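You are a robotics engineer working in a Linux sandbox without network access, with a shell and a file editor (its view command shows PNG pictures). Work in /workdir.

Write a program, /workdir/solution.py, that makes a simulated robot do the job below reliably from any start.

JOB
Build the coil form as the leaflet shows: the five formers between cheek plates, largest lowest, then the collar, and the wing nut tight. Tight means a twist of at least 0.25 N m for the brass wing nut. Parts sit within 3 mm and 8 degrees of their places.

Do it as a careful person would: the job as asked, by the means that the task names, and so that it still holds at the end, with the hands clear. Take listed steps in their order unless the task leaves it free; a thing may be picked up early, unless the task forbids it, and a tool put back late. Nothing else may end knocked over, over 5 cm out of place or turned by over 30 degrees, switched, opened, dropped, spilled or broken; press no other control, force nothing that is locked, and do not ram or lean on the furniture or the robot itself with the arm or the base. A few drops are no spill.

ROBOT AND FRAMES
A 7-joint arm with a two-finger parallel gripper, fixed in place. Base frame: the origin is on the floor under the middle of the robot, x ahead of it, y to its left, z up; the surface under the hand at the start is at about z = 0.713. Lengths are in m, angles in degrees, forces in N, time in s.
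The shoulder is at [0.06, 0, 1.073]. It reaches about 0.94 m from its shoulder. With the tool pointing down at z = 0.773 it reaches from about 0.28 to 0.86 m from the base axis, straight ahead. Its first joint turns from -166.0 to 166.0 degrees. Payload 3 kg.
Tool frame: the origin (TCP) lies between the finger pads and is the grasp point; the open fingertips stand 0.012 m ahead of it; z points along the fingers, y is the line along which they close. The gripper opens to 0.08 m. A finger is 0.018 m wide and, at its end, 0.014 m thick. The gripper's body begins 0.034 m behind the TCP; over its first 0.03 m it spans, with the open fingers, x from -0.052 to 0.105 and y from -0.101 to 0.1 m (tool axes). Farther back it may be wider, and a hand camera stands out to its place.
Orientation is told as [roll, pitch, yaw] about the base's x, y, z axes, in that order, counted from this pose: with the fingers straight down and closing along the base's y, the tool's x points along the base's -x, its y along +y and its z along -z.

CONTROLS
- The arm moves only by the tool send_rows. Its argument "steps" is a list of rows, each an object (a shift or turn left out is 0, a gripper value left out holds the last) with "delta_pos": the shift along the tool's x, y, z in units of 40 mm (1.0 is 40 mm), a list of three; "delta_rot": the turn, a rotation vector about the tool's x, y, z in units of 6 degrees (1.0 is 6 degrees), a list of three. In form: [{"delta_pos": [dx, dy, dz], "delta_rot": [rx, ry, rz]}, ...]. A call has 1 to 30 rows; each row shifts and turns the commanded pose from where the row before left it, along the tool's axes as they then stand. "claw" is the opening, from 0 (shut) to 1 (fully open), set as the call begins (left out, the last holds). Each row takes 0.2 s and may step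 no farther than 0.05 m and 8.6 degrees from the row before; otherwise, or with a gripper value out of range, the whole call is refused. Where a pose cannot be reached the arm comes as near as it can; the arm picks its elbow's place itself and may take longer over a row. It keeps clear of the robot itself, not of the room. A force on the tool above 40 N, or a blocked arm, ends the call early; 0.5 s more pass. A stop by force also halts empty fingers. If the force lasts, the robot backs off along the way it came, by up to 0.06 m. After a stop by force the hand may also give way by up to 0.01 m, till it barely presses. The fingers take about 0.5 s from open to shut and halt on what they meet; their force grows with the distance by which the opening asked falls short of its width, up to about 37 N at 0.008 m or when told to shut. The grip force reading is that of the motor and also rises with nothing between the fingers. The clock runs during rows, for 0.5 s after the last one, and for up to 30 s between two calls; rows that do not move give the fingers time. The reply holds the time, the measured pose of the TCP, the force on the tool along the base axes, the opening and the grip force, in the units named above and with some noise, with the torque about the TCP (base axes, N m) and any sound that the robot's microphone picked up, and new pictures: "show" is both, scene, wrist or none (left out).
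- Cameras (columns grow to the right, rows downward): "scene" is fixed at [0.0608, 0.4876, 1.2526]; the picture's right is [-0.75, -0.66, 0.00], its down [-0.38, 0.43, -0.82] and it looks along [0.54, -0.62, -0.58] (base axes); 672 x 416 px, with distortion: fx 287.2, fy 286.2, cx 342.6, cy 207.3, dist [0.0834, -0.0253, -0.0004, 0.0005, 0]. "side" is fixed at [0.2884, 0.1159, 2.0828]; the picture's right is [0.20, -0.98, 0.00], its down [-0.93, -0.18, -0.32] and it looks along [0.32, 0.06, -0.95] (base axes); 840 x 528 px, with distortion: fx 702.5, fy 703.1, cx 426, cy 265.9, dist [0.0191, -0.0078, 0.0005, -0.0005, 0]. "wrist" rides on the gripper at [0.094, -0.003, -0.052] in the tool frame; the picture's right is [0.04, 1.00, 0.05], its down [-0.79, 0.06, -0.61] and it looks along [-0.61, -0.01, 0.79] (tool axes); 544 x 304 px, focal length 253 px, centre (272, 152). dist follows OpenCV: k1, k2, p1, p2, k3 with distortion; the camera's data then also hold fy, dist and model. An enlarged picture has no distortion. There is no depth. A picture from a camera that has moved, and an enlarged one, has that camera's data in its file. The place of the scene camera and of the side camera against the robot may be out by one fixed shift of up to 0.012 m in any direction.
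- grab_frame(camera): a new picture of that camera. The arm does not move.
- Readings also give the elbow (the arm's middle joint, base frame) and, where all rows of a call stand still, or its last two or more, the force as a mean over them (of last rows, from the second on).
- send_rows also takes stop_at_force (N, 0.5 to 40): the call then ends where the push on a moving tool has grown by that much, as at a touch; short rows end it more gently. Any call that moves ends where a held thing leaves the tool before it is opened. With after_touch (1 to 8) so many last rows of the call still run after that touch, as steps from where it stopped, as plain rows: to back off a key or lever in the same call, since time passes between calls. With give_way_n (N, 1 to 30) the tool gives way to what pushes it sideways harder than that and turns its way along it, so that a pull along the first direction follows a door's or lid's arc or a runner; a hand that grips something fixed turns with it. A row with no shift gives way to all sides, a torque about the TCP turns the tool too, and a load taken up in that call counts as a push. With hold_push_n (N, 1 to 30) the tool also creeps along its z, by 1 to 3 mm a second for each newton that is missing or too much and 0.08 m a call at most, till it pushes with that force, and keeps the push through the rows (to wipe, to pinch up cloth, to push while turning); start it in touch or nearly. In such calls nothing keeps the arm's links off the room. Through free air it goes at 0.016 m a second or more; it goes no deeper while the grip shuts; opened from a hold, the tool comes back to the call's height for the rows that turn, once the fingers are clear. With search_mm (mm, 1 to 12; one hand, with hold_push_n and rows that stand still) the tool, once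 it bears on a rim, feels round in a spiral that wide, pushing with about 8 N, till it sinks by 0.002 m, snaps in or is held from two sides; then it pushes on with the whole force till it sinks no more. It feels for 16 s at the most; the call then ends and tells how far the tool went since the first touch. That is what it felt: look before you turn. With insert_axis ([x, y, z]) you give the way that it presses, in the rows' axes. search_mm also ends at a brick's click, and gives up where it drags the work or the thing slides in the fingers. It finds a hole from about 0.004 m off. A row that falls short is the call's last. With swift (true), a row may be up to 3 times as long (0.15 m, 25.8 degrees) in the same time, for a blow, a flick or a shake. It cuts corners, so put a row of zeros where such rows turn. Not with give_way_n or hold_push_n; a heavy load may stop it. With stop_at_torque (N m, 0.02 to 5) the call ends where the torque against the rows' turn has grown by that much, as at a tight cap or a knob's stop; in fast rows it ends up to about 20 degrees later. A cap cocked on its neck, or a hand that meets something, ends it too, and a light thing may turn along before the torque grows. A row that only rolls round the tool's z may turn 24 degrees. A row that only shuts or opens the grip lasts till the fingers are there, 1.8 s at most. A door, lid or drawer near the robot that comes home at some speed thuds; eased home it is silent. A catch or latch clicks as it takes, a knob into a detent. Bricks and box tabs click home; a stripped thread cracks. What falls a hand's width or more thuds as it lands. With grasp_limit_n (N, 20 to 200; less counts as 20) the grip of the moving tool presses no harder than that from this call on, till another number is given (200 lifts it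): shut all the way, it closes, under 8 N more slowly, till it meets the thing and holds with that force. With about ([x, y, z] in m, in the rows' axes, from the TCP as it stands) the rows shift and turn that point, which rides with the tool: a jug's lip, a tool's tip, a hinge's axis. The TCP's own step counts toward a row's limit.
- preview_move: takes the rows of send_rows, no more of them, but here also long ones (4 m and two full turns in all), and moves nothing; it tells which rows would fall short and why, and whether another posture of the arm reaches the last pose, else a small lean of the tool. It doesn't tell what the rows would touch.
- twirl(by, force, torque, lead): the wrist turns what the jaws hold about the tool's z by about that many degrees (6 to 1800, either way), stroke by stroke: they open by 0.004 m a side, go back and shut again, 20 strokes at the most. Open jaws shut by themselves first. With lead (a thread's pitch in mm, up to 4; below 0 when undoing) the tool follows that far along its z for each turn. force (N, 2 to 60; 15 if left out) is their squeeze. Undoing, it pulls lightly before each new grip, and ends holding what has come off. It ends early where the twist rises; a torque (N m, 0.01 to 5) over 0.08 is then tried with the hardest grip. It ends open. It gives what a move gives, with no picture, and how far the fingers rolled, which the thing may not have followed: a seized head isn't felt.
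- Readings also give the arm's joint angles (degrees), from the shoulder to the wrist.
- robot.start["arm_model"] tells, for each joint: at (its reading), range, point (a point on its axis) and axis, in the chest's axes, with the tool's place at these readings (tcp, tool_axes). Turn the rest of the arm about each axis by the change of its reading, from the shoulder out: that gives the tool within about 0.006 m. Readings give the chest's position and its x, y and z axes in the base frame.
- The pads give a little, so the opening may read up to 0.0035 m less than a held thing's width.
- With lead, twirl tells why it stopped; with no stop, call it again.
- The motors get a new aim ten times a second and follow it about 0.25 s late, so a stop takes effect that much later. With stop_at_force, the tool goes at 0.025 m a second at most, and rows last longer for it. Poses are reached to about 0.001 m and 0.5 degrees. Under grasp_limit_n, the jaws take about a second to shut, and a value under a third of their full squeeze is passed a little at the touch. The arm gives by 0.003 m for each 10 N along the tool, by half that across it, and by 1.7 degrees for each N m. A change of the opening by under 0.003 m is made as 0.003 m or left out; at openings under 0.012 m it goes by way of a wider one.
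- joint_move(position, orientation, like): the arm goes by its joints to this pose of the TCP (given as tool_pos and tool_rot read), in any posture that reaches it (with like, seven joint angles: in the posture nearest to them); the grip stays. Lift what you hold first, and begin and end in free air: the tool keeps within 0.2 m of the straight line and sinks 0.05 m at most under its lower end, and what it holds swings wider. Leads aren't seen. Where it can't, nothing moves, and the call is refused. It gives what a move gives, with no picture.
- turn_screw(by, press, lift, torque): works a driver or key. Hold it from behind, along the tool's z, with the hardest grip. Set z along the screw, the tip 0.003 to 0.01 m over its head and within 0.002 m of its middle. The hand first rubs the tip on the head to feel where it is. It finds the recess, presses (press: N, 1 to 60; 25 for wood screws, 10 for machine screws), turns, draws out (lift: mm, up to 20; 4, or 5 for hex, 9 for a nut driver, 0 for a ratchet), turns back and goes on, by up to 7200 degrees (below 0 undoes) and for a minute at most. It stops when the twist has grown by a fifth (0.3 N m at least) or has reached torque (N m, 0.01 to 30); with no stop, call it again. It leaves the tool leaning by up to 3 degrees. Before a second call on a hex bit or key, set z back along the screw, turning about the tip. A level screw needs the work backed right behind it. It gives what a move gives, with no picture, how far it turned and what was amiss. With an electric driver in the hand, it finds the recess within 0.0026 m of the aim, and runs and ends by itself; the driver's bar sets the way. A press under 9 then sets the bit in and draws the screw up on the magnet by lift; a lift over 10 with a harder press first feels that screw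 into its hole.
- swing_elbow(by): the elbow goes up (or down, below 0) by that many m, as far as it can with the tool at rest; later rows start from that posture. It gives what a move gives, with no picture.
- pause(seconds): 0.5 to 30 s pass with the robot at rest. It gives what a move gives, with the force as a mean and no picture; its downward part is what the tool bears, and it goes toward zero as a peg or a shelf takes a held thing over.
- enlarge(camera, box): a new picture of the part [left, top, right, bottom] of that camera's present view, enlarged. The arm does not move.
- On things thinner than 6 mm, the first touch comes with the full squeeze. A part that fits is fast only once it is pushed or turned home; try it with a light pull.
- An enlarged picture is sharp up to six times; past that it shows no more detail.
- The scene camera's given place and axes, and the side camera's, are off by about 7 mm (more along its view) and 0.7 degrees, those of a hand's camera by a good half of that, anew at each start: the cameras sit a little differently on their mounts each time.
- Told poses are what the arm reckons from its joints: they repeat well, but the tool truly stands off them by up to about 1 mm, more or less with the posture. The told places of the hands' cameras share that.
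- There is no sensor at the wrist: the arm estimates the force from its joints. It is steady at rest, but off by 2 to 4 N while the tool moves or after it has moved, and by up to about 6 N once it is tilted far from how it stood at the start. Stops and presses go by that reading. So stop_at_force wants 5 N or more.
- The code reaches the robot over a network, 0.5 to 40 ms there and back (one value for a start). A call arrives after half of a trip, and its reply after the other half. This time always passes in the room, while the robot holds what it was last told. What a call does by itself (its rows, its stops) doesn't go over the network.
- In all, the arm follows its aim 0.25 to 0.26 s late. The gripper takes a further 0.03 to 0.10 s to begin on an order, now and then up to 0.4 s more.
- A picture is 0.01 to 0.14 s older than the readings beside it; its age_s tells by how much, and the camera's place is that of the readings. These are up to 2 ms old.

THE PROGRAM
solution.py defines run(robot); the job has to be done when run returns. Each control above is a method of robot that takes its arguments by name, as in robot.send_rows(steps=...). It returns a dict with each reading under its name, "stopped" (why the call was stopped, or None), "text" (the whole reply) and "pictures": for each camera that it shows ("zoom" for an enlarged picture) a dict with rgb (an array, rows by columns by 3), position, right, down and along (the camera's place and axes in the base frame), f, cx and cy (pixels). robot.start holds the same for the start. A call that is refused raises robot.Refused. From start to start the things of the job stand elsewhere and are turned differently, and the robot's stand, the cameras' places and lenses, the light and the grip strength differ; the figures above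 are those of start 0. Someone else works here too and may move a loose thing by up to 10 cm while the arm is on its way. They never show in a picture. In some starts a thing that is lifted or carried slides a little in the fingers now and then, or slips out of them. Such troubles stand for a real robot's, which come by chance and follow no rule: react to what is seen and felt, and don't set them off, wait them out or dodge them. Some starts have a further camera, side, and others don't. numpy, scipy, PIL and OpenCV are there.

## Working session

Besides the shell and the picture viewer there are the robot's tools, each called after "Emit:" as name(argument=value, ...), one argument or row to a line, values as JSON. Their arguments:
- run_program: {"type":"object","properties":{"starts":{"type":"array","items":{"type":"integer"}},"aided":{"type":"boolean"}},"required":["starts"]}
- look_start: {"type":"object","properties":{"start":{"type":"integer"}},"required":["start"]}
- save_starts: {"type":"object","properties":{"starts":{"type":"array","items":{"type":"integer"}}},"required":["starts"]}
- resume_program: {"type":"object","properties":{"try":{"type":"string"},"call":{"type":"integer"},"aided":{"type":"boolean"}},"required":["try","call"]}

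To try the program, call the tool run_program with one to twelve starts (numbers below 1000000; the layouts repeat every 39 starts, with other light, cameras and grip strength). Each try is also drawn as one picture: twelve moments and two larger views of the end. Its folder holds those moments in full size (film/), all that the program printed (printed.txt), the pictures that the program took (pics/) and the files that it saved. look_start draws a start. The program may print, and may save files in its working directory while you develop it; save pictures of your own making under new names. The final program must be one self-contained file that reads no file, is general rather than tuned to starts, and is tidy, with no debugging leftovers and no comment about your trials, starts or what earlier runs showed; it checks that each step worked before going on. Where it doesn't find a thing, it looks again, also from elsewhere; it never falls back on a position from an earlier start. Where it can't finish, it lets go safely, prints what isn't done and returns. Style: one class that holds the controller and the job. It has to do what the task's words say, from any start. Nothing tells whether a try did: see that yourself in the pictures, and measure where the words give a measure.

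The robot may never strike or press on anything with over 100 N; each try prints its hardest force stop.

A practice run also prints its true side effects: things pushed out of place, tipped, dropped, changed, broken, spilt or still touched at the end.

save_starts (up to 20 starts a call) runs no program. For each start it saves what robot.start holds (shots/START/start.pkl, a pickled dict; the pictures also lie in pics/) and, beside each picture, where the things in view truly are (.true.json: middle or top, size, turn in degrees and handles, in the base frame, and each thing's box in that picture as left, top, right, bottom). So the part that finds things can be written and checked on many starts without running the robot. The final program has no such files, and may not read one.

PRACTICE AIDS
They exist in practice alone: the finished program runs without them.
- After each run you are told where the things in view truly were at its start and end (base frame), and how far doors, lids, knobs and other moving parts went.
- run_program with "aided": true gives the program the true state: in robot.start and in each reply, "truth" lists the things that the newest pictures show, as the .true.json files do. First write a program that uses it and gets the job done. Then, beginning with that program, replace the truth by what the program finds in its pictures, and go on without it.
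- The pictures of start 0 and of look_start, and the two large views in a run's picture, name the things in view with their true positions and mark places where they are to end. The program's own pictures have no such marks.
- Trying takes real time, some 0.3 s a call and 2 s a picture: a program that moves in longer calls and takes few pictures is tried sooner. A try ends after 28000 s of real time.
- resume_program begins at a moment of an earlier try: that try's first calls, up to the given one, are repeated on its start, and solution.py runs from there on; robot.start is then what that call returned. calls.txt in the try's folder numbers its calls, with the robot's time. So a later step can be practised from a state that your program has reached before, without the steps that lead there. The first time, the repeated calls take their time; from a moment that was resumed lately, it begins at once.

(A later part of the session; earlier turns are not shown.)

```bash
cd /workdir && cat src/a_geometry.py src/b_vision.py
```

```text
"""Builds the coil form: plates and formers on the arbor, then the collar and the wing nut."""
import collections
import functools
import itertools

import cv2
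import numpy as np
from scipy.optimize import least_squares
from scipy.spatial import ConvexHull
from scipy.spatial.transform import Rotation

MM = 0.001
UP = np.array([0.0, 0.0, 1.0])


# ---------------------------------------------------------------- poses, as 4 x 4 matrices

def frame(axes=np.eye(3), origin=(0, 0, 0)):
    pose = np.eye(4)
    pose[:3, :3], pose[:3, 3] = axes, origin
    return pose


def shift(x=0.0, y=0.0, z=0.0):
    return frame(origin=(x, y, z))


def turn(x=0.0, y=0.0, z=0.0):
    """A turn by a rotation vector in degrees."""
    return frame(cv2.Rodrigues(np.radians([float(x), float(y), float(z)]))[0])


def inverse(pose):
    return np.linalg.inv(pose)


def carry(pose, points):
    return np.asarray(points) @ pose[:3, :3].T + pose[:3, 3]


def rotation_vector(pose):
    return Rotation.from_matrix(pose[:3, :3]).as_rotvec(degrees=True)


def yaw_of(pose):
    return np.degrees(np.arctan2(-pose[0, 1], pose[1, 1]))


def tilt_of(pose):
    return np.degrees(np.arccos(np.clip(pose[2, 2], -1, 1)))


def spun(pose, degrees):
    """The pose turned about the vertical through its own origin."""
    return frame((turn(z=degrees) @ pose)[:3, :3], pose[:3, 3])


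def upright(pose, z=None):
    """The pose without its tilt, and at another height if one is given."""
    return shift(*pose[:2, 3], pose[2, 3] if z is None else z) @ turn(z=yaw_of(pose))


def apart(a, b):
    """Level distance between two poses."""
    return np.hypot(*(a[:2, 3] - b[:2, 3]))


def unit(vectors):
    return vectors / np.maximum(np.linalg.norm(vectors, axis=-1, keepdims=True), 1e-12)


# ---------------------------------------------------------------- shapes

def outline(length, width, radius, z):
    """The corners of a level rectangle with rounded corners."""
    arc = np.linspace(0, np.pi / 2, 9 if radius else 1)
    corners = []
    for quarter, (sx, sy) in enumerate([(1, 1), (-1, 1), (-1, -1), (1, -1)]):
        for angle in arc + quarter * np.pi / 2:
            corners.append((sx * (length / 2 - radius) + radius * np.cos(angle),
                            sy * (width / 2 - radius) + radius * np.sin(angle), z))
    return np.array(corners)


def circle(diameter, z):
    return outline(diameter, diameter, diameter / 2, z)


def box(x, y, z):
    return np.array(list(itertools.product(x, y, z)), float)


def faces_of(corners):
    """The planes that bound the convex hull of some corners."""
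    return np.unique(ConvexHull(corners).equations.round(7), axis=0)


def build_shape(solids, rims, scale, spacing):
    """A union of convex solids, given by their corners in mm, with rims drawn on level faces.

    Each sample of its edges holds a point, the piece of edge it stands for and the normals
    of the two faces that meet there. A rim comes with 1 if it faces up and -1 if down.
    """
    solids = [np.vstack(corners) * MM * scale for corners in solids]
    lines = []
    for corners in solids:
        hull = ConvexHull(corners)
        for face, (triangle, neighbours) in enumerate(zip(hull.simplices, hull.neighbors)):
            for k, other in enumerate(neighbours):
                first, second = hull.equations[[face, other], :3]
                if other > face and first @ second < 0.9999:
                    lines.append((*corners[np.delete(triangle, k)], first, second))
    for rim, facing in rims:
        rim = rim * MM * scale
        lines += [(a, b, facing * UP, 0 * UP) for a, b in zip(rim, np.roll(rim, 1, 0))]
    edges = []
    for a, b, first, second in lines:
        count = int(np.ceil(np.linalg.norm(b - a) / (spacing * MM * scale) - 1e-6))
        edges += [(a + (b - a) * (k + 0.5) / count, (b - a) / count, first, second)
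                  for k in range(count)]
    corners = np.vstack(solids)
    return {"edges": np.array(edges), "solids": [faces_of(c) for c in solids],
            "corners": corners, "width": 2 * np.linalg.norm(corners[:, :2], axis=1).max()}


def hidden(faces, points, eye, margin):
    """Which points a convex solid, grown by a margin, hides from the eye."""
    near = points @ faces[:, :3].T + faces[:, 3] - margin
    slope = near - (faces[:, :3] @ eye + faces[:, 3] - margin)
    crossing = near / np.where(slope == 0, 1e-12, slope)
    enters = np.where(slope >= 0, crossing, 0).max(1)
    leaves = np.where(slope < 0, crossing, 1).min(1)
    return np.maximum(enters, 0) < np.minimum(leaves, 1)


def seen_edges(shape, pose, eye, covers=()):
    """The outline and the creases that the eye sees: points and pieces, in the shape's frame."""
    points, pieces, first, second = shape["edges"].transpose(1, 0, 2)
    local_eye = carry(inverse(pose), eye)
    sight = local_eye - points
    one, two = (first * sight).sum(1) > 0, (second * sight).sum(1) > 0
    drawn = (one != two) | (one & ((first * second).sum(1) < 0.85))
    points, pieces = points[drawn], pieces[drawn]
    seen = np.ones(len(points), bool)
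    for faces in shape["solids"]:
        seen &= ~hidden(faces, points, local_eye, -0.03 * MM)
    for cover, place in covers:
        back = inverse(place)
        for faces in cover["solids"]:
            seen &= ~hidden(faces, carry(back @ pose, points), carry(back, eye), 0.7 * MM)
    return points[seen], pieces[seen]


# ---------------------------------------------------------------- pictures

def make_view(picture):
    """A picture together with the pose of its camera as told."""
    axes = np.column_stack([picture["right"], picture["down"], picture["along"]])
    told = frame(Rotation.from_matrix(axes).as_matrix(), picture["position"])
    image = cv2.GaussianBlur(np.asarray(picture["rgb"], np.float32), (0, 0), 0.7)
    return dict(picture, told=told, camera=told, image=image, covers=[])


def project(view, points):
    local = (np.asarray(points) - view["camera"][:3, 3]) @ view["camera"][:3, :3]
    depth = np.maximum(local[..., 2], 1e-3)
    x, y = local[..., 0] / depth, local[..., 1] / depth
    if "dist" in view:
        square = np.minimum(x * x + y * y, 2.5)
        gain = 1 + view["dist"][0] * square + view["dist"][1] * square ** 2
        x, y = x * gain, y * gain
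    return np.stack([view["cx"] - 0.5 + view["f"] * x,
                     view["cy"] - 0.5 + view.get("fy", view["f"]) * y], -1)


def in_picture(view, pixels, border=3):
    rows, columns = view["image"].shape[:2]
    return ((pixels >= border) & (pixels < [columns - border, rows - border])).all(-1)


def sample(view, pixels):
    pixels = pixels.astype(np.float32)
    return cv2.remap(view["image"], pixels[..., 0], pixels[..., 1], cv2.INTER_LINEAR,
                     borderMode=cv2.BORDER_REPLICATE)


def trace(view, shape, pose, reach):
    """Looks across each expected edge, as far as reach, for the edge in the picture.

    Returns the shape's points, where they were found, the edges' normals, the size of a
    pixel there, how clear each find is (0 to 1) and the length it stands for.
    """
    points, pieces = seen_edges(shape, pose, view["camera"][:3, 3], view["covers"])
    inside = in_picture(view, project(view, carry(pose, points)))
    points, pieces = points[inside], pieces[inside]
    if len(points) < 2:
        return None
    pixels = project(view, carry(pose, points))
    along = project(view, carry(pose, points + pieces)) - pixels
    size = carry(inverse(view["camera"]) @ pose, points)[:, 2] / view["f"]
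    length = np.linalg.norm(along, axis=1) * size
    along = unit(along)
    normal = along[:, ::-1] * [-1, 1]
    span = np.maximum(reach / size, 1.5)[:, None]
    steps = np.arange(-np.ceil(span.max()) - 2, np.ceil(span.max()) + 2.1, 0.5)
    line = pixels[:, None] + steps[:, None] * normal[:, None]
    profile = np.mean([sample(view, line + k * along[:, None]) for k in (-3, -1.5, 0, 1.5, 3)], 0)
    slope = np.linalg.norm(profile[:, 2:] - profile[:, :-2], axis=2)
    before, peak, after, steps = slope[:, :-2], slope[:, 1:-1], slope[:, 2:], steps[2:-2]
    clear = ((peak > before) & (peak >= after) & (abs(steps) <= span)) * peak ** 2 / (peak ** 2 + 16)
    best = np.arange(len(points)), (clear * np.exp(-(steps / span) ** 2)).argmax(1)
    offset = steps + 0.25 * (before - after) / np.minimum(before - 2 * peak + after, -1e-6)
    found = pixels + np.where(clear > 0, offset, 0)[best][:, None] * normal
    return points, found, normal, size, clear[best], length


def adjust(sightings, values, reaches, prior):
    """Varies the values till the (view, shape, pose) triples they give lie on the edges seen."""
    for reach in np.multiply(reaches, MM):
        traces = [trace(*sighting, reach) for sighting in sightings(values)]

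        def misfit(trial):
            errors = [prior(trial)]
            for (view, _, pose), edge in zip(sightings(trial), traces):
                if edge is not None:
                    points, found, normal, size, clear, length = edge
                    off = ((project(view, carry(pose, points)) - found) * normal).sum(1) * size
                    off /= np.maximum(reach / 4, size / 3)
                    errors.append(np.sign(off) * np.sqrt(np.log1p(off ** 2) * clear * length / (4 * MM)))
            return np.concatenate(errors)

        values = least_squares(misfit, values, max_nfev=6).x
    return values


def edge_field(image, faintest):
    """The direction of the colour edge at each pixel, as a doubled angle; faint edges count less."""
    across = cv2.Sobel(image, cv2.CV_32F, 1, 0, scale=1 / 8)
    down = cv2.Sobel(image, cv2.CV_32F, 0, 1, scale=1 / 8)
    xx, yy, xy = [cv2.GaussianBlur((a * b).sum(2), (0, 0), 1.0)
                  for a, b in [(across, across), (down, down), (across, down)]]
    grain = faintest * (1 + np.median(xx + yy))
    return np.dstack([yy - xx, -2 * xy]) / (xx + yy + grain)[..., None]


def doubled(pieces):
    """Pieces of edge as doubled angles, keeping their lengths."""
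    x, y = pieces.T
    return np.column_stack([x * x - y * y, 2 * x * y]) / np.maximum(np.hypot(x, y), 1e-12)[:, None]


def agreement(shape, pose, views):
    """How well the edges in the pictures bear out a shape at this pose, from 0 to 1."""
    agreed, expected = 0.0, 1e-9
    for view in views:
        if "field" not in view:
            view["field"] = edge_field(view["image"], 0.05)
        points, pieces = seen_edges(shape, pose, view["camera"][:3, 3], view["covers"])
        pixels = project(view, carry(pose, points))
        inside = in_picture(view, pixels)
        along = doubled(project(view, carry(pose, points + pieces)) - pixels)[inside]
        columns, rows = np.rint(pixels[inside]).astype(int).T
        agreed += (view["field"][rows, columns] * along).sum()
        expected += np.linalg.norm(along, axis=1).sum()
    return agreed / max(expected, 150)


def coloured(image, colour):
    """Where a picture has a colour, given as a range of hue and a range of saturation."""
    hue, saturation, _ = cv2.split(cv2.cvtColor(image / 255, cv2.COLOR_RGB2HSV))
    hue_from, hue_to, palest, richest = colour
    return ((hue - hue_from) % 360 <= hue_to - hue_from) & (saturation >= palest) & (saturation <= richest)


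def match(shape, pose, view, half, yaws, step, count=1):
    """Slides and spins a shape over a level square round a pose; gives the best (score, pose)."""
    overhead = pose[:3, 3] + 100 * UP
    top = seen_edges(shape, pose, overhead)[0]
    level = np.median(carry(pose, top)[:, 2])
    top = top[np.linalg.norm(top[:, :2], axis=1) > 0.17 * shape["width"]]
    eye = view["camera"][:3, 3] if half < 0.05 else overhead
    rim, span = int((shape["width"] / 2 + 0.012) / step), int(half / step)
    ticks = np.arange(-rim - span, rim + span + 1) * step
    x, y = np.meshgrid(ticks + pose[0, 3], ticks + pose[1, 3])
    pixels = project(view, np.dstack([x, y, np.full_like(x, level)]))
    blur = 0.35 * step * view["f"] / np.linalg.norm(view["camera"][:3, 3] - pose[:3, 3])
    plan = sample({"image": cv2.GaussianBlur(view["image"], (0, 0), blur)}, pixels)
    field = np.dstack([edge_field(plan, 0.3 if step < MM else 2), coloured(plan, shape["colour"]) - 1.0])
    field = np.where(in_picture(view, pixels)[..., None], field, [0, 0, -0.5]).astype(np.float32)

    def flat(points):
        cast = eye + (points - eye) * ((level - eye[2]) / (points[:, 2:] - eye[2]))
        return (cast - pose[:3, 3])[:, :2] / step + rim

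    scores = []
    for yaw in yaws:
        placed = spun(pose, yaw)
        points, pieces = seen_edges(shape, placed, eye)
        cells = flat(carry(placed, points))
        along = doubled(flat(carry(placed, points + pieces)) - cells)
        used = (abs(carry(placed, points)[:, 2] - level) < 0.017) & (abs(cells - rim) < rim).all(1)
        cells, along = cells[used], along[used]
        face = flat(carry(placed, top * [0.75, 0.75, 1])).clip(0, 2 * rim)
        template = np.zeros((2 * rim + 1, 2 * rim + 1, 3), np.float32)
        np.add.at(template[..., :2], tuple(np.rint(cells).astype(int).T[::-1]),
                  along / np.linalg.norm(along, axis=1).sum())
        np.add.at(template[..., 2], tuple(np.rint(face).astype(int).T[::-1]), 0.5 / len(face))
        scores.append(cv2.matchTemplate(field, template, cv2.TM_CCORR))
    best, which, places = np.max(scores, 0), np.argmax(scores, 0), []
    for _ in range(count):
        row, column = np.unravel_index(best.argmax(), best.shape)
        offset = shift((column - span) * step, (row - span) * step)
        places.append((best[row, column], offset @ spun(pose, yaws[which[row, column]])))
        cv2.circle(best, (int(column), int(row)), int(shape["width"] / 4 / step), -1, -1)
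    return places


def nudged(pose, values):
    """The pose shifted (mm) and turned about its origin (degrees), in the base's axes."""
    return frame((turn(*values[3:6]) @ pose)[:3, :3], pose[:3, 3] + values[:3] * MM)


def fit(shape, pose, views, tilt=0.1, height=8.0, reaches=(3, 1.5, 0.8, 0.5)):
    """Refines a pose whose tilt (degrees) and height (mm) are about that unsure."""
    unsure = np.array([20, 20, height, tilt, tilt, 20])
    values = adjust(lambda v: [(view, shape, nudged(pose, v)) for view in views],
                    np.zeros(6), reaches, lambda v: v / unsure)
    pose = nudged(pose, values)
    return agreement(shape, pose, views), pose


def colour_share(shape, pose, view):
    """How much of a part's face, between its outline and its hole, shows the part's colour."""
    points = seen_edges(shape, pose, view["camera"][:3, 3], view["covers"])[0]
    points = points[np.linalg.norm(points[:, :2], axis=1) > 0.19 * shape["width"]]
    pixels = project(view, carry(pose, points * [0.75, 0.75, 1]))
    pixels = pixels[None, in_picture(view, pixels)]
    return coloured(sample(view, pixels), shape["colour"]).mean() if pixels.size else 0.0


def locate(shape, pose, views, half, yaws):
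    """Finds a part near a pose, at that height and tilt unless others fit clearly better."""
    likeness, matched = match(shape, pose, views[0], half, yaws, 0.0007)[0]
    if likeness < 0.15:
        return 0.0, pose
    pose = max((fit(shape, start, views[:1], tilt=0.03, height=0.03) for start in (matched, pose)),
               key=lambda found: found[0])[1]
    score = agreement(shape, pose, views)
    for tilt in (0.03, 15):
        freer = fit(shape, pose, views, tilt, reaches=(5, 3, 1.5, 0.8, 0.5))
        if freer[0] > score + 0.04 + 0.008 * max(0.0, min(20, tilt_of(freer[1])) - tilt_of(pose)):
            score, pose = freer
    if score > 0.5 and colour_share(shape, pose, views[0]) < 0.3:
        return 0.0, pose
    return score, pose


# ---------------------------------------------------------------- the kit, in mm at its usual size

SLABS = {  # length, width, radius of the corners, thickness
    "cheek plate": (108, 56, 16.3, 5),
    "red former": (92, 44, 19.2, 14),
    "yellow former": (82, 40, 17.3, 14),
    "green former": (72, 36, 15.2, 14),
    "blue former": (62, 32, 13.2, 14),
    "white former": (52, 28, 11.2, 14),
}
PLATE, *FORMERS = SLABS
COLLAR, NUT, ARBOR = "collar", "wing nut", "arbor"
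ORDER = [kind for former in FORMERS for kind in (PLATE, former)] + [PLATE, COLLAR, NUT]
COLOURS = {  # hue from, hue to, least and most saturation
    PLATE: (-25, 36, 0.12, 1), "red former": (-18, 20, 0.35, 1), "yellow former": (30, 72, 0.25, 1),
    "green former": (90, 170, 0.18, 1), "blue former": (185, 245, 0.25, 1),
    "white former": (0, 360, 0, 0.55), COLLAR: (0, 360, 0, 0.55), NUT: (12, 70, 0.25, 1),
    ARBOR: (95, 205, 0.07, 0.75),
}
FLANGE_TOP, SHOULDER, STUD_TOP = 30, 126.4, 148.8  # heights on the arbor
BOARD_TOP, BATTEN_TOP = 9, 19  # heights over the bench at which the parts are laid out
NUT_RESTS = [(0, 0), (90, 17), (90, -17), (124, 0), (166, 0)]  # how the nut can lie: tilt and roll
WING = [(7, 1.7), (12.5, 3), (19.6, 9.6), (22.5, 13.8), (21.4, 19.4), (19, 22), (13.4, 21), (7, 11.3)]


@functools.cache
def kit_shapes(scale):
    """The shape of each thing: x runs along it and the origin is the middle of its underside."""
    shapes = {}
    for kind, (length, width, radius, height) in SLABS.items():
        body = [outline(length, width, radius, z) for z in (0, height)]
        shapes[kind] = build_shape([body], [(outline(16.6, 10.6, 0, height), 1)], scale, 2)
    shapes[COLLAR] = build_shape([[circle(32, 0.4), circle(32, 10.2), circle(30.4, 11)]],
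                                 [(circle(10.3, 11), 1)], scale, 1.6)
    wings = [[(side * x, y, z) for x, z in WING for y in (-1.8, 1.8)] for side in (1, -1)]
    shapes[NUT] = build_shape([[circle(17.8, 0.2), circle(17.8, 12)]] + wings,
                              [(circle(8.9, 12), 1), (circle(8.9, 0.2), -1)], scale, 1.2)
    shapes[ARBOR] = build_shape([
        [outline(143.7 + 6 * np.cos(a), 103.7 + 6 * np.cos(a), 0, 12.6 + side * (6 + 3 * np.sin(a)))
         for a in np.radians([0, 30, 60, 90]) for side in (1, -1)],
        [circle(43.8, 21.6), circle(43.8, FLANGE_TOP - 0.7), circle(42.3, FLANGE_TOP)],
        [outline(16, 10, 0, FLANGE_TOP), outline(16, 10, 0, SHOULDER), outline(10.6, 5.4, 0, 129.4)],
        [circle(8, SHOULDER), circle(8, STUD_TOP - 1.3), circle(6.1, STUD_TOP)]], [], scale, 2)
    return {kind: dict(shape, colour=COLOURS[kind]) for kind, shape in shapes.items()}


# ---------------------------------------------------------------- the hand, in mm in the tool's frame

DOWN = frame(np.diag([1.0, -1.0, -1.0]))  # fingers down, the camera towards x


@functools.cache
def hand_shape(opening):
    """Fingers at an opening in whole mm, then body, cable box, camera, its bracket and wrist."""
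    solids = []
    for side in (1, -1):
        def across(near, far):
            return side * (opening / 2 + near), side * (opening / 2 + far)
        solids += [[box((-9, 9), across(0, 14), (-6.5, 12))],
                   [box((-10.5, 10.5), across(7, 15), (-6.5,)),
                    box((-10.5, 10.5), across(10, 26.5), (-27, -36))]]
    solids += [[box((-21, 21), (-105, 105), (-33,)), box((-33, 33), (-108, 108), (-90, -104))],
               [box((-56, -20), (-40, 40), (-54, -104))],
               [box((72, 125), (-35, 35), (-33, -95))],
               [box((20, 110), (-20, 20), (-80, -104))],
               [circle(116, -100), circle(116, -290)]]
    return build_shape(solids, [], 1, 8)


def hand_pose(heading, lean=0.0, roll=0.0):
    """The camera's side faces the heading; lean lifts the camera, roll lifts a finger."""
    return turn(z=heading) @ turn(x=roll) @ turn(y=-lean) @ DOWN


def tip_depth(lean):
    """How far the fingers' lowest corner lies under the tool's origin."""
    return 0.012 * np.cos(np.radians(lean)) + 0.009 * abs(np.sin(np.radians(lean)))


def gap(one, others):
    """The least distance from a (shape, pose) to other such pairs; below 0 where they overlap."""
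    least = 1.0
    for other in others:
        for (shape, pose), (solid, place) in [(one, other), (other, one)]:
            points = carry(inverse(place) @ pose, shape["edges"][:, 0])
            for faces in solid["solids"]:
                least = min(least, (points @ faces[:, :3].T + faces[:, 3]).max(1).min())
    return least


def lowest(shape, pose):
    return carry(pose, shape["corners"])[:, 2].min()


def posture(pose, shoulder):
    """With the elbow up: the arm's stretch, and the wrist's swivel, bend and twist in degrees."""
    upper, lower, crank, offset, hand = 0.3266, 0.3928, np.radians(12.1), 0.088, 0.207
    x, y, z = pose[:3, :3].T
    twist = np.radians(np.arange(-225, 135, 2.0))[:, None]
    outward, hinge = y * np.sin(twist) - x * np.cos(twist), x * np.sin(twist) + y * np.cos(twist)
    wrist = pose[:3, 3] - hand * z - offset * outward - shoulder
    stretch, ahead = np.linalg.norm(wrist, axis=1), unit(wrist * [1, 1, 0])
    fold = np.arccos(np.minimum(1, (stretch ** 2 + lower ** 2 - upper ** 2) / (2 * stretch * lower)))
    pitch = (np.arcsin(wrist[:, 2] / stretch) - fold - crank)[:, None]
    forearm = ahead * np.cos(pitch) + UP * np.sin(pitch)
    swivel = np.arccos((ahead[:, 0] * hinge[:, 1] - ahead[:, 1] * hinge[:, 0]).clip(-1, 1))
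    best = (30 * abs((hinge * forearm).sum(1)) + swivel).argmin()
    bend = np.arctan2(forearm[best] @ outward[best], forearm[best] @ z)
    return stretch[best], *np.degrees([swivel[best], bend, twist[best, 0]])
```

```bash
cd /workdir && sed -n 1,430p src/c_job.py
```

```text
STATIONS = [  # to view the arbor from: heading, lean, roll; place beyond, beside and over the stud
    (180, 5, 0, -0.04, 0, 0.15), (180, 0, 0, -0.03, 0.1, 0.11), (180, 0, 0, -0.03, -0.1, 0.11),
    (180, 0, -25, -0.02, -0.07, 0.06), (180, 0, 25, -0.02, 0.07, 0.06), (180, 25, 0, 0, 0, 0.05),
    (180, -15, 0, -0.08, 0, 0.04), (270, 0, 0, 0, 0, 0.07), (180, 0, 0, 0, 0, 0.07),
    (90, 25, 0, 0, 0, 0.05), (90, 0, 0, 0, 0, 0.07), (10, 0, 0, 0, 0, 0.07)]
START_TWIST = -115  # the wrist's twist at the start of a stroke on the nut
LEAD = 1.25 * MM  # how far the nut goes down in one turn
TIGHT = 0.45  # N m; well over what is asked, since the torque reads roughly


class CoilFormBuilder:
    """Moves the arm, finds the kit with the hand's camera and stacks it on the arbor.

    A step that does not work raises RuntimeError, and the part is then tried afresh.
    """

    def __init__(self, robot):
        self.robot = robot
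        self.reading = robot.start
        self.aim = self.tool()
        self.shoulder = np.add(robot.start["chest position"], robot.start["arm_model"]["point"][1])
        self.lens = make_view(robot.start["pictures"]["wrist"])
        self.bracket = inverse(self.aim) @ self.lens["told"]  # the camera in the tool, as told
        self.mount = np.eye(4)  # by how much it truly sits off that
        self.closeup = None  # the latest close picture of a part
        self.bench = self.shoulder[2] - 0.36  # a first guess at its height
        self.scale = 1.0
        self.shapes = kit_shapes(self.scale)
        self.arbor = None
        self.loose = []  # the parts still lying about, each with its kind and pose
        self.last_seen = {}  # where to begin looking for a kind of part that has gone
        self.barred = []  # poses of the tool at which a grip has just gone wrong
        self.stack = []  # the kinds on the arbor, lowest first
        self.astray = False  # whether a part has left the hand and not been seen since
        self.nut_height = None  # of the nut's underside, once it is on the stud
        self.held = None  # the part in the hand; its "grip" is its pose in the tool's frame

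    # ------------------------------------------------------------ moving

    def tool(self):
        axes = Rotation.from_euler("xyz", self.reading["tool_rot"], degrees=True).as_matrix()
        return frame(axes @ np.diag([-1, 1, -1]), self.reading["tool_pos"])

    def bearing(self, pose):
        x, y = pose[:2, 3] - self.shoulder[:2]
        return np.degrees(np.arctan2(y, x))

    def strain(self, *poses):
        """0 for easy poses, rising towards the arm's limits; from 1 on they are out of reach."""
        worst = 0.0
        for pose in poses:
            stretch, swivel, bend, twist = posture(pose, self.shoulder)
            twist = abs(twist + 45) + swivel * np.clip((20 - bend) / 20, 0, 1)
            worst = max(worst, (stretch - 0.685) / 0.03, (0.3 - stretch) / 0.07, (swivel - 70) / 35,
                        min(0.8, (24 - bend) / 20), (-10 - bend) / 15, (twist - 140) / 20)
        return worst

    def rows(self, start, goal, stride, swing):
        """Rows from pose to pose that keep within reach and turn the way the wrist can go."""
        first, last = posture(start, self.shoulder), posture(goal, self.shoulder)
        able = self.bearing(goal) - self.bearing(start) - last[3] + first[3]
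        if apart(start, goal) < 0.1 and abs(yaw_of(goal @ inverse(start))) < 20:
            able = 0
        spin = able + (yaw_of(goal) - yaw_of(start) - able + 180) % 360 - 180
        rest = rotation_vector(inverse(spun(start, spin)) @ goal)
        ends = np.array([start[:3, 3], goal[:3, 3]]) - self.shoulder
        nearest = min(0.38, *np.hypot(ends[:, 0], ends[:, 1]))

        def on_the_way(share):
            point = ends[0] + share * (ends[1] - ends[0])
            point[:2] *= max(1, nearest / np.hypot(*point[:2]))
            pose = frame((spun(start, spin * share) @ turn(*rest * share))[:3, :3], point + self.shoulder)
            return self.drawn_in(pose, max(0.707, first[0], last[0]) + 0.001)

        least = max(np.linalg.norm(ends[1] - ends[0]) / stride, (abs(spin) + np.linalg.norm(rest)) / swing)
        for count in itertools.count(int(least) + 1):
            poses = [on_the_way(share) for share in np.linspace(0, 1, count + 1)]
            steps = [inverse(before) @ after for before, after in zip(poses, poses[1:])]
            if max(np.linalg.norm(step[:3, 3]) for step in steps) < 0.045:
                return [{"delta_pos": (step[:3, 3] / 0.04).tolist(),
                         "delta_rot": (rotation_vector(step) / 6).tolist()} for step in steps]

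    def advance(self, *goals, stride=0.035, swing=8.0, **options):
        """Goes through the poses in turn; False if a touch or a twist ended the move early."""
        rows = []
        for start, goal in zip((self.aim,) + goals, goals):
            rows += self.rows(start, goal, stride, swing) + [{}]
        for first in range(0, len(rows), 30):
            self.reading = self.robot.send_rows(steps=rows[first:first + 30], **options)
            if self.reading["stopped"]:
                break
        miss = inverse(goals[-1]) @ self.tool()
        arrived = not self.reading["stopped"]
        if arrived:
            self.aim = goals[-1] @ frame(turn(*rotation_vector(miss) / 4)[:3, :3], miss[:3, 3] / 4)
        else:
            self.aim = self.tool()
        if self.held and self.reading["grip_width"] < self.held["width"] - 0.006:
            raise RuntimeError(f"the {self.held['kind']} slipped out of the fingers")
        if arrived and (np.linalg.norm(miss[:3, 3]) > 0.008 or tilt_of(miss) > 3):
            self.aim = self.tool()
            raise RuntimeError("the arm fell short of its aim")
        return arrived

    def move(self, *goals, **options):
        if not self.advance(*goals, **options):
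            raise RuntimeError(f"the arm was stopped: {self.reading['stopped']}")

    def settle(self, goal):
        """Goes to a nearby pose as exactly as the arm can."""
        for _ in range(5):
            self.move(goal)
            miss = inverse(goal) @ self.tool()
            if apart(goal, self.tool()) < 0.5 * MM and np.linalg.norm(rotation_vector(miss)) < 0.5:
                return

    def touch(self, goal, force=7.0):
        """Goes slowly towards a pose; True if something was met on the way."""
        return not self.advance(goal, stride=0.005, stop_at_force=force)

    def raised(self, pose):
        """The pose, lifted so that the hand and what it holds pass over the arbor."""
        if self.arbor is None:
            return pose
        bottom = lowest(hand_shape(80), pose)
        if self.held:
            bottom = min(bottom, lowest(self.shapes[self.held["kind"]], pose @ self.held["grip"]))
        return shift(z=max(0, self.on_arbor(STUD_TOP)[2, 3] + 0.025 - bottom)) @ pose

    def beside(self, pose, ahead, left):
        """The pose shifted away from the robot and to the left, as the robot sees it."""
        return shift(*carry(turn(z=self.bearing(pose)), [ahead, left, 0])) @ pose

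    def drawn_in(self, pose, stretch=0.707):
        """The pose, brought nearer as far as the arm's length asks."""
        while posture(pose, self.shoulder)[0] > stretch:
            pose = self.beside(pose, -0.002, 0)
        return pose

    def travel(self, goal, **options):
        """Goes up and across to over a pose, and keeps the elbow high."""
        self.move(self.raised(self.aim), self.raised(goal), **options)
        if abs(self.reading["joint angles"][2]) > 25:
            self.reading = self.robot.swing_elbow(by=0.2)

    def jaws(self, opening):
        self.reading = self.robot.send_rows(steps=[{}] * 3, claw=float(np.clip(opening / 0.08, 0, 1)))

    # ------------------------------------------------------------ looking

    def look(self, points=None, margin=0.0):
        """A picture from the hand's camera, enlarged round some points if they are given."""
        if points is None:
            picture = self.robot.grab_frame(camera="wrist")["pictures"]["wrist"]
        else:
            size = np.array(self.lens["image"].shape[1::-1], float)
            spread = box((-margin, margin), (-margin, margin), (0,))
            pixels = project(dict(self.lens, camera=self.tool() @ self.bracket @ self.mount),
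                             (points[:, None] + spread).reshape(-1, 3)).clip(0, size)
            half = size / 2 * np.clip((np.ptp(pixels, axis=0) / size).max(), 1 / 6, 1)
            middle = ((pixels.min(0) + pixels.max(0)) / 2).clip(half, size - half)
            bounds = np.concatenate([middle - half, middle + half]).tolist()
            picture = self.robot.enlarge(camera="wrist", box=bounds)["pictures"]["zoom"]
        view = make_view(picture)
        view["camera"] = view["told"] @ self.mount
        fingers = hand_shape(round(self.reading["grip_width"] / MM))["solids"][:4]
        view["covers"] = [({"solids": fingers}, self.tool())]
        return view

    def look_at(self, kind, pose, margin):
        view = self.look(carry(pose, self.shapes[kind]["corners"]), margin)
        view["covers"] += [(self.shapes[ARBOR], self.arbor)] + self.stacked()
        return view

    def plumb(self, seen, expected):
        """A pose just seen, moved along the line of sight till it is over or under the one expected."""
        eye = self.tool() @ self.bracket @ self.mount
        return shift(*(seen - eye)[:3, 3] * (apart(eye, expected) / apart(eye, seen) - 1)) @ seen

    def overlook(self, spot):
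        """Takes the camera to where it has a good view of a spot and its surroundings."""
        poses = []
        for lean, distance in itertools.product((15, 8, 0, -10), (0.33, 0.4)):
            pose = hand_pose(self.bearing(spot) + 180, lean)
            pose[:3, 3] = spot[:3, 3] - carry(pose @ self.bracket, [0, 0, distance])
            poses.append(self.raised(pose))
        pose = self.drawn_in(min(poses, key=lambda pose: max(0.5, self.strain(pose))))
        self.travel(pose, **({} if self.held else {"claw": 1.0}))

    def on_arbor(self, height):
        return self.arbor @ shift(z=height * MM * self.scale)

    def seat(self, index):
        """Where the part with this number in the order belongs."""
        below = sum(self.shapes[kind]["corners"][:, 2].max() for kind in ORDER[:index])
        return self.on_arbor(FLANGE_TOP) @ shift(z=below)

    def stacked(self):
        """The shapes and poses of what lies on the arbor under the nut."""
        return [(self.shapes[kind], self.seat(index)) for index, kind in enumerate(self.stack) if kind != NUT]

    # ------------------------------------------------------------ the arbor

    def spot_arbor(self, guess, half, heights=(0,)):
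        """Looks round a guess for the arbor's base, or for its top plate; gives its pose or None."""
        kind, mark = ARBOR, np.eye(4)
        if self.stack:
            kind = PLATE
            mark = inverse(self.arbor) @ self.seat(min(10, (len(self.stack) - 1) // 2 * 2))
        wide, best = self.look(), (0.56, None)
        places = [place for z in heights for place in
                  match(self.shapes[kind], shift(z=z) @ guess @ mark, wide, half, range(-90, 90, 5), 0.0025, 3)]
        for score, pose in sorted(places, key=lambda place: -place[0])[:4]:
            if score > 0.22 and best[0] < 0.72:
                pose = pose @ inverse(mark)
                score, pose = fit(self.shapes[ARBOR], pose, [self.view_base(pose, 0.025)],
                                  height=50, reaches=(10, 6, 4, 2, 1))
                best = max(best, (score, upright(pose)), key=lambda found: found[0])
        return best[1]

    def view_base(self, arbor, margin):
        return self.view_arbor(arbor, outline(150, 110, 0, 20), margin)

    def view_stud(self, margin):
        return self.view_arbor(self.arbor, box((-8, 8), (-8, 8), (110, STUD_TOP)), margin)

    def view_arbor(self, arbor, corners, margin):
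        """A close picture of a part of the arbor, knowing what hides it."""
        view = self.look(carry(arbor, corners * MM * self.scale), margin)
        view["covers"] += [(shape, arbor @ inverse(self.arbor) @ seat) for shape, seat in self.stacked()]
        if self.held:
            view["covers"].append((self.shapes[self.held["kind"]], self.tool() @ self.held["grip"]))
        return view

    def find_arbor(self):
        """Looks along the bench from high up till the arbor is seen."""
        here = self.bearing(self.aim)
        bearings = sorted(range(-60, 121, 30), key=lambda bearing: abs(bearing - here) + abs(bearing - 30))
        for radius, bearing in itertools.product((0.47, 0.6), bearings):
            outward = shift(*self.shoulder[:2], self.bench) @ turn(z=bearing)
            self.travel(outward @ shift(radius, 0, 0.34) @ hand_pose(180, 5), claw=1.0)
            pose = self.spot_arbor(outward @ shift(radius + 0.12), 0.3, np.arange(-2, 3) * 0.022)
            if pose is not None:
                return pose
        raise RuntimeError("the arbor was not found")

    def calibrate(self):
        """Views the arbor from all round, to learn its place, the kit's size and how the camera sits."""
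        self.mount, self.scale, self.shapes = np.eye(4), 1.0, kit_shapes(1.0)
        first = self.find_arbor()
        corners = outline(0.15, 0.11, 0, 0.02)
        unsure = np.array([4, 4, 6, 0.5, 0.5, 0.5, 200, 200, 10, 20, 6])
        expected = np.r_[np.zeros(8), (self.bench - first[2, 3]) / MM, 0, 0]
        sightings, views = [], []

        def prior(values):
            return (values - expected) / unsure

        def adopt(values):
            self.mount, self.scale = nudged(np.eye(4), values[:6]), 1 + values[10] / 100
            self.arbor = nudged(first, np.r_[values[6:9], 0, 0, values[9]])
            return self.arbor @ frame(np.eye(3) * self.scale)

        def discord(values):
            sized = adopt(values)
            return np.ravel([carry(inverse(told @ self.mount) @ sized, corners) - self.scale * seen
                             for told, seen in sightings])

        def reconcile(pose):
            told = self.tool() @ self.bracket
            sightings.append((told, carry(inverse(told @ self.mount) @ pose, corners * self.scale) / self.scale))
            values = least_squares(lambda v: np.r_[discord(v) / 0.005, prior(v)], expected).x
            if abs(discord(values)).max() > 0.014:
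                raise RuntimeError("the arbor moved while it was being measured")
            self.shapes = kit_shapes(self.scale)
            return values

        def outlines(values):
            sized = adopt(values)
            return [(dict(view, camera=view["told"] @ self.mount), kit_shapes(1.0)[ARBOR], sized) for view in views]

        values, misses = reconcile(first), 0
        for heading, lean, roll, *offset in STATIONS:
            top = shift(*self.on_arbor(STUD_TOP)[:3, 3]) @ turn(z=self.bearing(self.arbor))
            station = self.drawn_in(self.raised(top @ shift(*offset) @ hand_pose(heading, lean, roll)))
            if self.strain(station) < 1:
                self.travel(station)
                pose = self.spot_arbor(self.arbor, 0.045)
                misses = misses + 1 if pose is None else 0
                if misses > 1:
                    raise RuntimeError("the arbor was lost from view while it was being measured")
                if pose is not None:
                    values = reconcile(pose)
                    views += [self.view_base(self.arbor, 0.01), self.view_stud(0.012)]
        values = adjust(outlines, values, (5, 3, 1.5, 0.8, 0.5), prior)
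        scores = [agreement(shape, pose, [view]) for view, shape, pose in outlines(values)]
        self.shapes = kit_shapes(self.scale)
        if np.percentile(scores[::2], 25) < 0.55:
            raise RuntimeError("the arbor could not be measured")

    def refind_arbor(self):
        """Looks for an arbor that no longer stands where it stood."""
        for side in (0.16, -0.16, 0):
            self.overlook(self.beside(self.arbor, 0, side))
            pose = self.spot_arbor(self.arbor, 0.14)
            if pose is not None:
                self.arbor = upright(pose, self.arbor[2, 3])
                return
        raise RuntimeError("the arbor is not where it was")

    def check_arbor(self, stance):
        """Measures the arbor from both sides of a stance, a pose of the tool in the arbor's frame."""
        stations = [self.drawn_in(self.raised(self.arbor @ stance @ shift(y=y))) for y in (0.08, -0.08)]
        views = []
        for station in sorted(stations, key=lambda pose: apart(pose, self.aim)):
            self.travel(station)
            views += [self.view_base(self.arbor, 0.008), self.view_stud(0.008)]
        score, pose = fit(self.shapes[ARBOR], self.arbor, views, tilt=0.003, height=0.03)
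        if min(score, agreement(self.shapes[ARBOR], pose, views[2:]) + 0.15) < 0.47:
            self.refind_arbor()
            raise RuntimeError("the arbor was not seen where it stood")
        self.arbor = upright(pose)

    # ------------------------------------------------------------ the loose parts

    def inspect(self, kind, pose, half=0.012, spin=12, earlier=()):
        """Takes a close look at a part expected near a pose; gives its exact pose or None."""
        self.closeup = self.look_at(kind, pose, half)
        yaws = [0] if kind == COLLAR else range(-spin, spin + 1, 3)
        score, pose = locate(self.shapes[kind], pose, [self.closeup, *earlier], half, yaws)
        if kind == COLLAR:
            pose = pose @ turn(z=-yaw_of(pose))
        clear = score > (0.54 if kind == NUT else 0.64)
        return pose if clear and lowest(self.shapes[kind], pose) > self.arbor[2, 3] - 0.008 else None

    def candidates(self, kind, spot, view):
        """Likely poses of a kind of part round a spot, the likeliest first."""
        shape = self.shapes[kind]
        level = shift(*spot[:2, 3], self.on_arbor(BATTEN_TOP if kind == PLATE else BOARD_TOP)[2, 3])
        if kind != NUT:
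            places = match(shape, level, view, 0.24, [0] if kind == COLLAR else range(0, 180, 5), 0.0015, 12)
        else:
            places = []
            for ahead, left in itertools.product((-0.12, -0.04, 0.04, 0.12), repeat=2):
                tile = self.beside(level, ahead, left)
                close = self.look(tile[None, :3, 3], 0.065)
                for tilt, roll in NUT_RESTS:
                    resting = turn(x=tilt) @ turn(z=roll)
                    resting = tile @ shift(z=-lowest(shape, resting)) @ resting
                    places += match(shape, resting, close, 0.042, range(0, 360 if tilt else 180, 10), 0.001, 2)
        return [pose for score, pose in sorted(places, key=lambda place: -place[0]) if score > 0.3]

    def missing(self):
        """The kinds of the parts that are still needed but whose places are not known."""
        needed = collections.Counter(ORDER[len(self.stack):])
        return needed - collections.Counter(thing["kind"] for thing in self.loose)

    def vacant(self, kind, pose):
        """Whether a part could lie there without floating or cutting into a known thing."""
        return (lowest(self.shapes[kind], pose) < self.arbor[2, 3] + 0.035 and apart(pose, self.arbor) > 0.03
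                and all(apart(pose, thing["pose"]) > 0.03 for thing in self.known(kind))
                and gap((self.shapes[kind], pose), self.obstacles(pose)) > -0.0035)

    def survey(self, spot, wanted):
        """Checks the things known round a spot, and looks there for a kind of part and its company."""
        self.overlook(spot)
        view = self.look()
        view["covers"] += self.stacked()

        def doubtful(kind, pose):
            return (apart(pose, spot) < 0.25 and in_picture(view, project(view, pose[:3, 3]), 40)
                    and agreement(self.shapes[kind], pose, [view]) < 0.3)

        if doubtful(ARBOR, self.arbor):
            pose = self.spot_arbor(self.arbor, 0.14)
            if pose is not None:
                self.arbor = upright(pose, self.arbor[2, 3])
        kinds = {PLATE} if wanted == PLATE else set(ORDER) - {PLATE}
        for thing in [thing for thing in self.loose if doubtful(thing["kind"], thing["pose"])]:
            if not self.confirm(thing):
                kinds.add(thing["kind"])
        for kind in [kind for kind in self.missing() if kind in kinds]:
            misses = 0
            for rough in self.candidates(kind, spot, view):
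                if self.missing()[kind] and misses < 4 and self.vacant(kind, rough):
                    pose = self.inspect(kind, rough)
                    if pose is not None and self.vacant(kind, pose):
                        self.loose.append({"kind": kind, "pose": pose})
                    else:
                        misses += 1

    def confirm(self, thing, earlier=()):
        """Measures a known part anew, and forgets it if it is not there."""
        pose = self.inspect(thing["kind"], thing["pose"], earlier=earlier)
        if pose is None:
            self.forget(thing)
        else:
            thing["pose"] = pose
        return pose is not None

    def forget(self, thing):
        self.loose = [other for other in self.loose if other is not thing]
        self.last_seen[thing["kind"]] = thing["pose"]

    def search(self, kind, count):
        """Looks for parts of a kind, first where they are likeliest, till so many are known."""
        side = 1 if kind == PLATE else -1
        likeliest = self.last_seen.get(kind, self.beside(self.arbor, -0.07, 0.255 * side))
        spots = [self.beside(self.arbor, ahead, aside * side)
                 for ahead in (-0.16, 0.08) for aside in (0.36, 0.12, -0.12, -0.36)]
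        for spot in [likeliest] + sorted(spots, key=lambda spot: apart(spot, likeliest)):
            if len(self.known(kind)) < count:
                self.survey(upright(spot, self.arbor[2, 3]), kind)

    def known(self, kind):
        return [thing for thing in self.loose if thing["kind"] == kind]

    def obstacles(self, pose, but=None):
        """The things near a pose that the hand has to keep off."""
        things = [(self.shapes[thing["kind"]], thing["pose"]) for thing in self.loose if thing is not but]
        things += [(self.shapes[ARBOR], self.arbor)] + self.stacked()[::2]
        return [(shape, place) for shape, place in things if apart(place, pose) < 0.17 + shape["width"] / 2]

    # ------------------------------------------------------------ gripping

    def grips(self, kind, pose):
        """Ways to hold a part, as (cost, pose of the tool in the part's frame, width held)."""
        size = MM * self.scale
```

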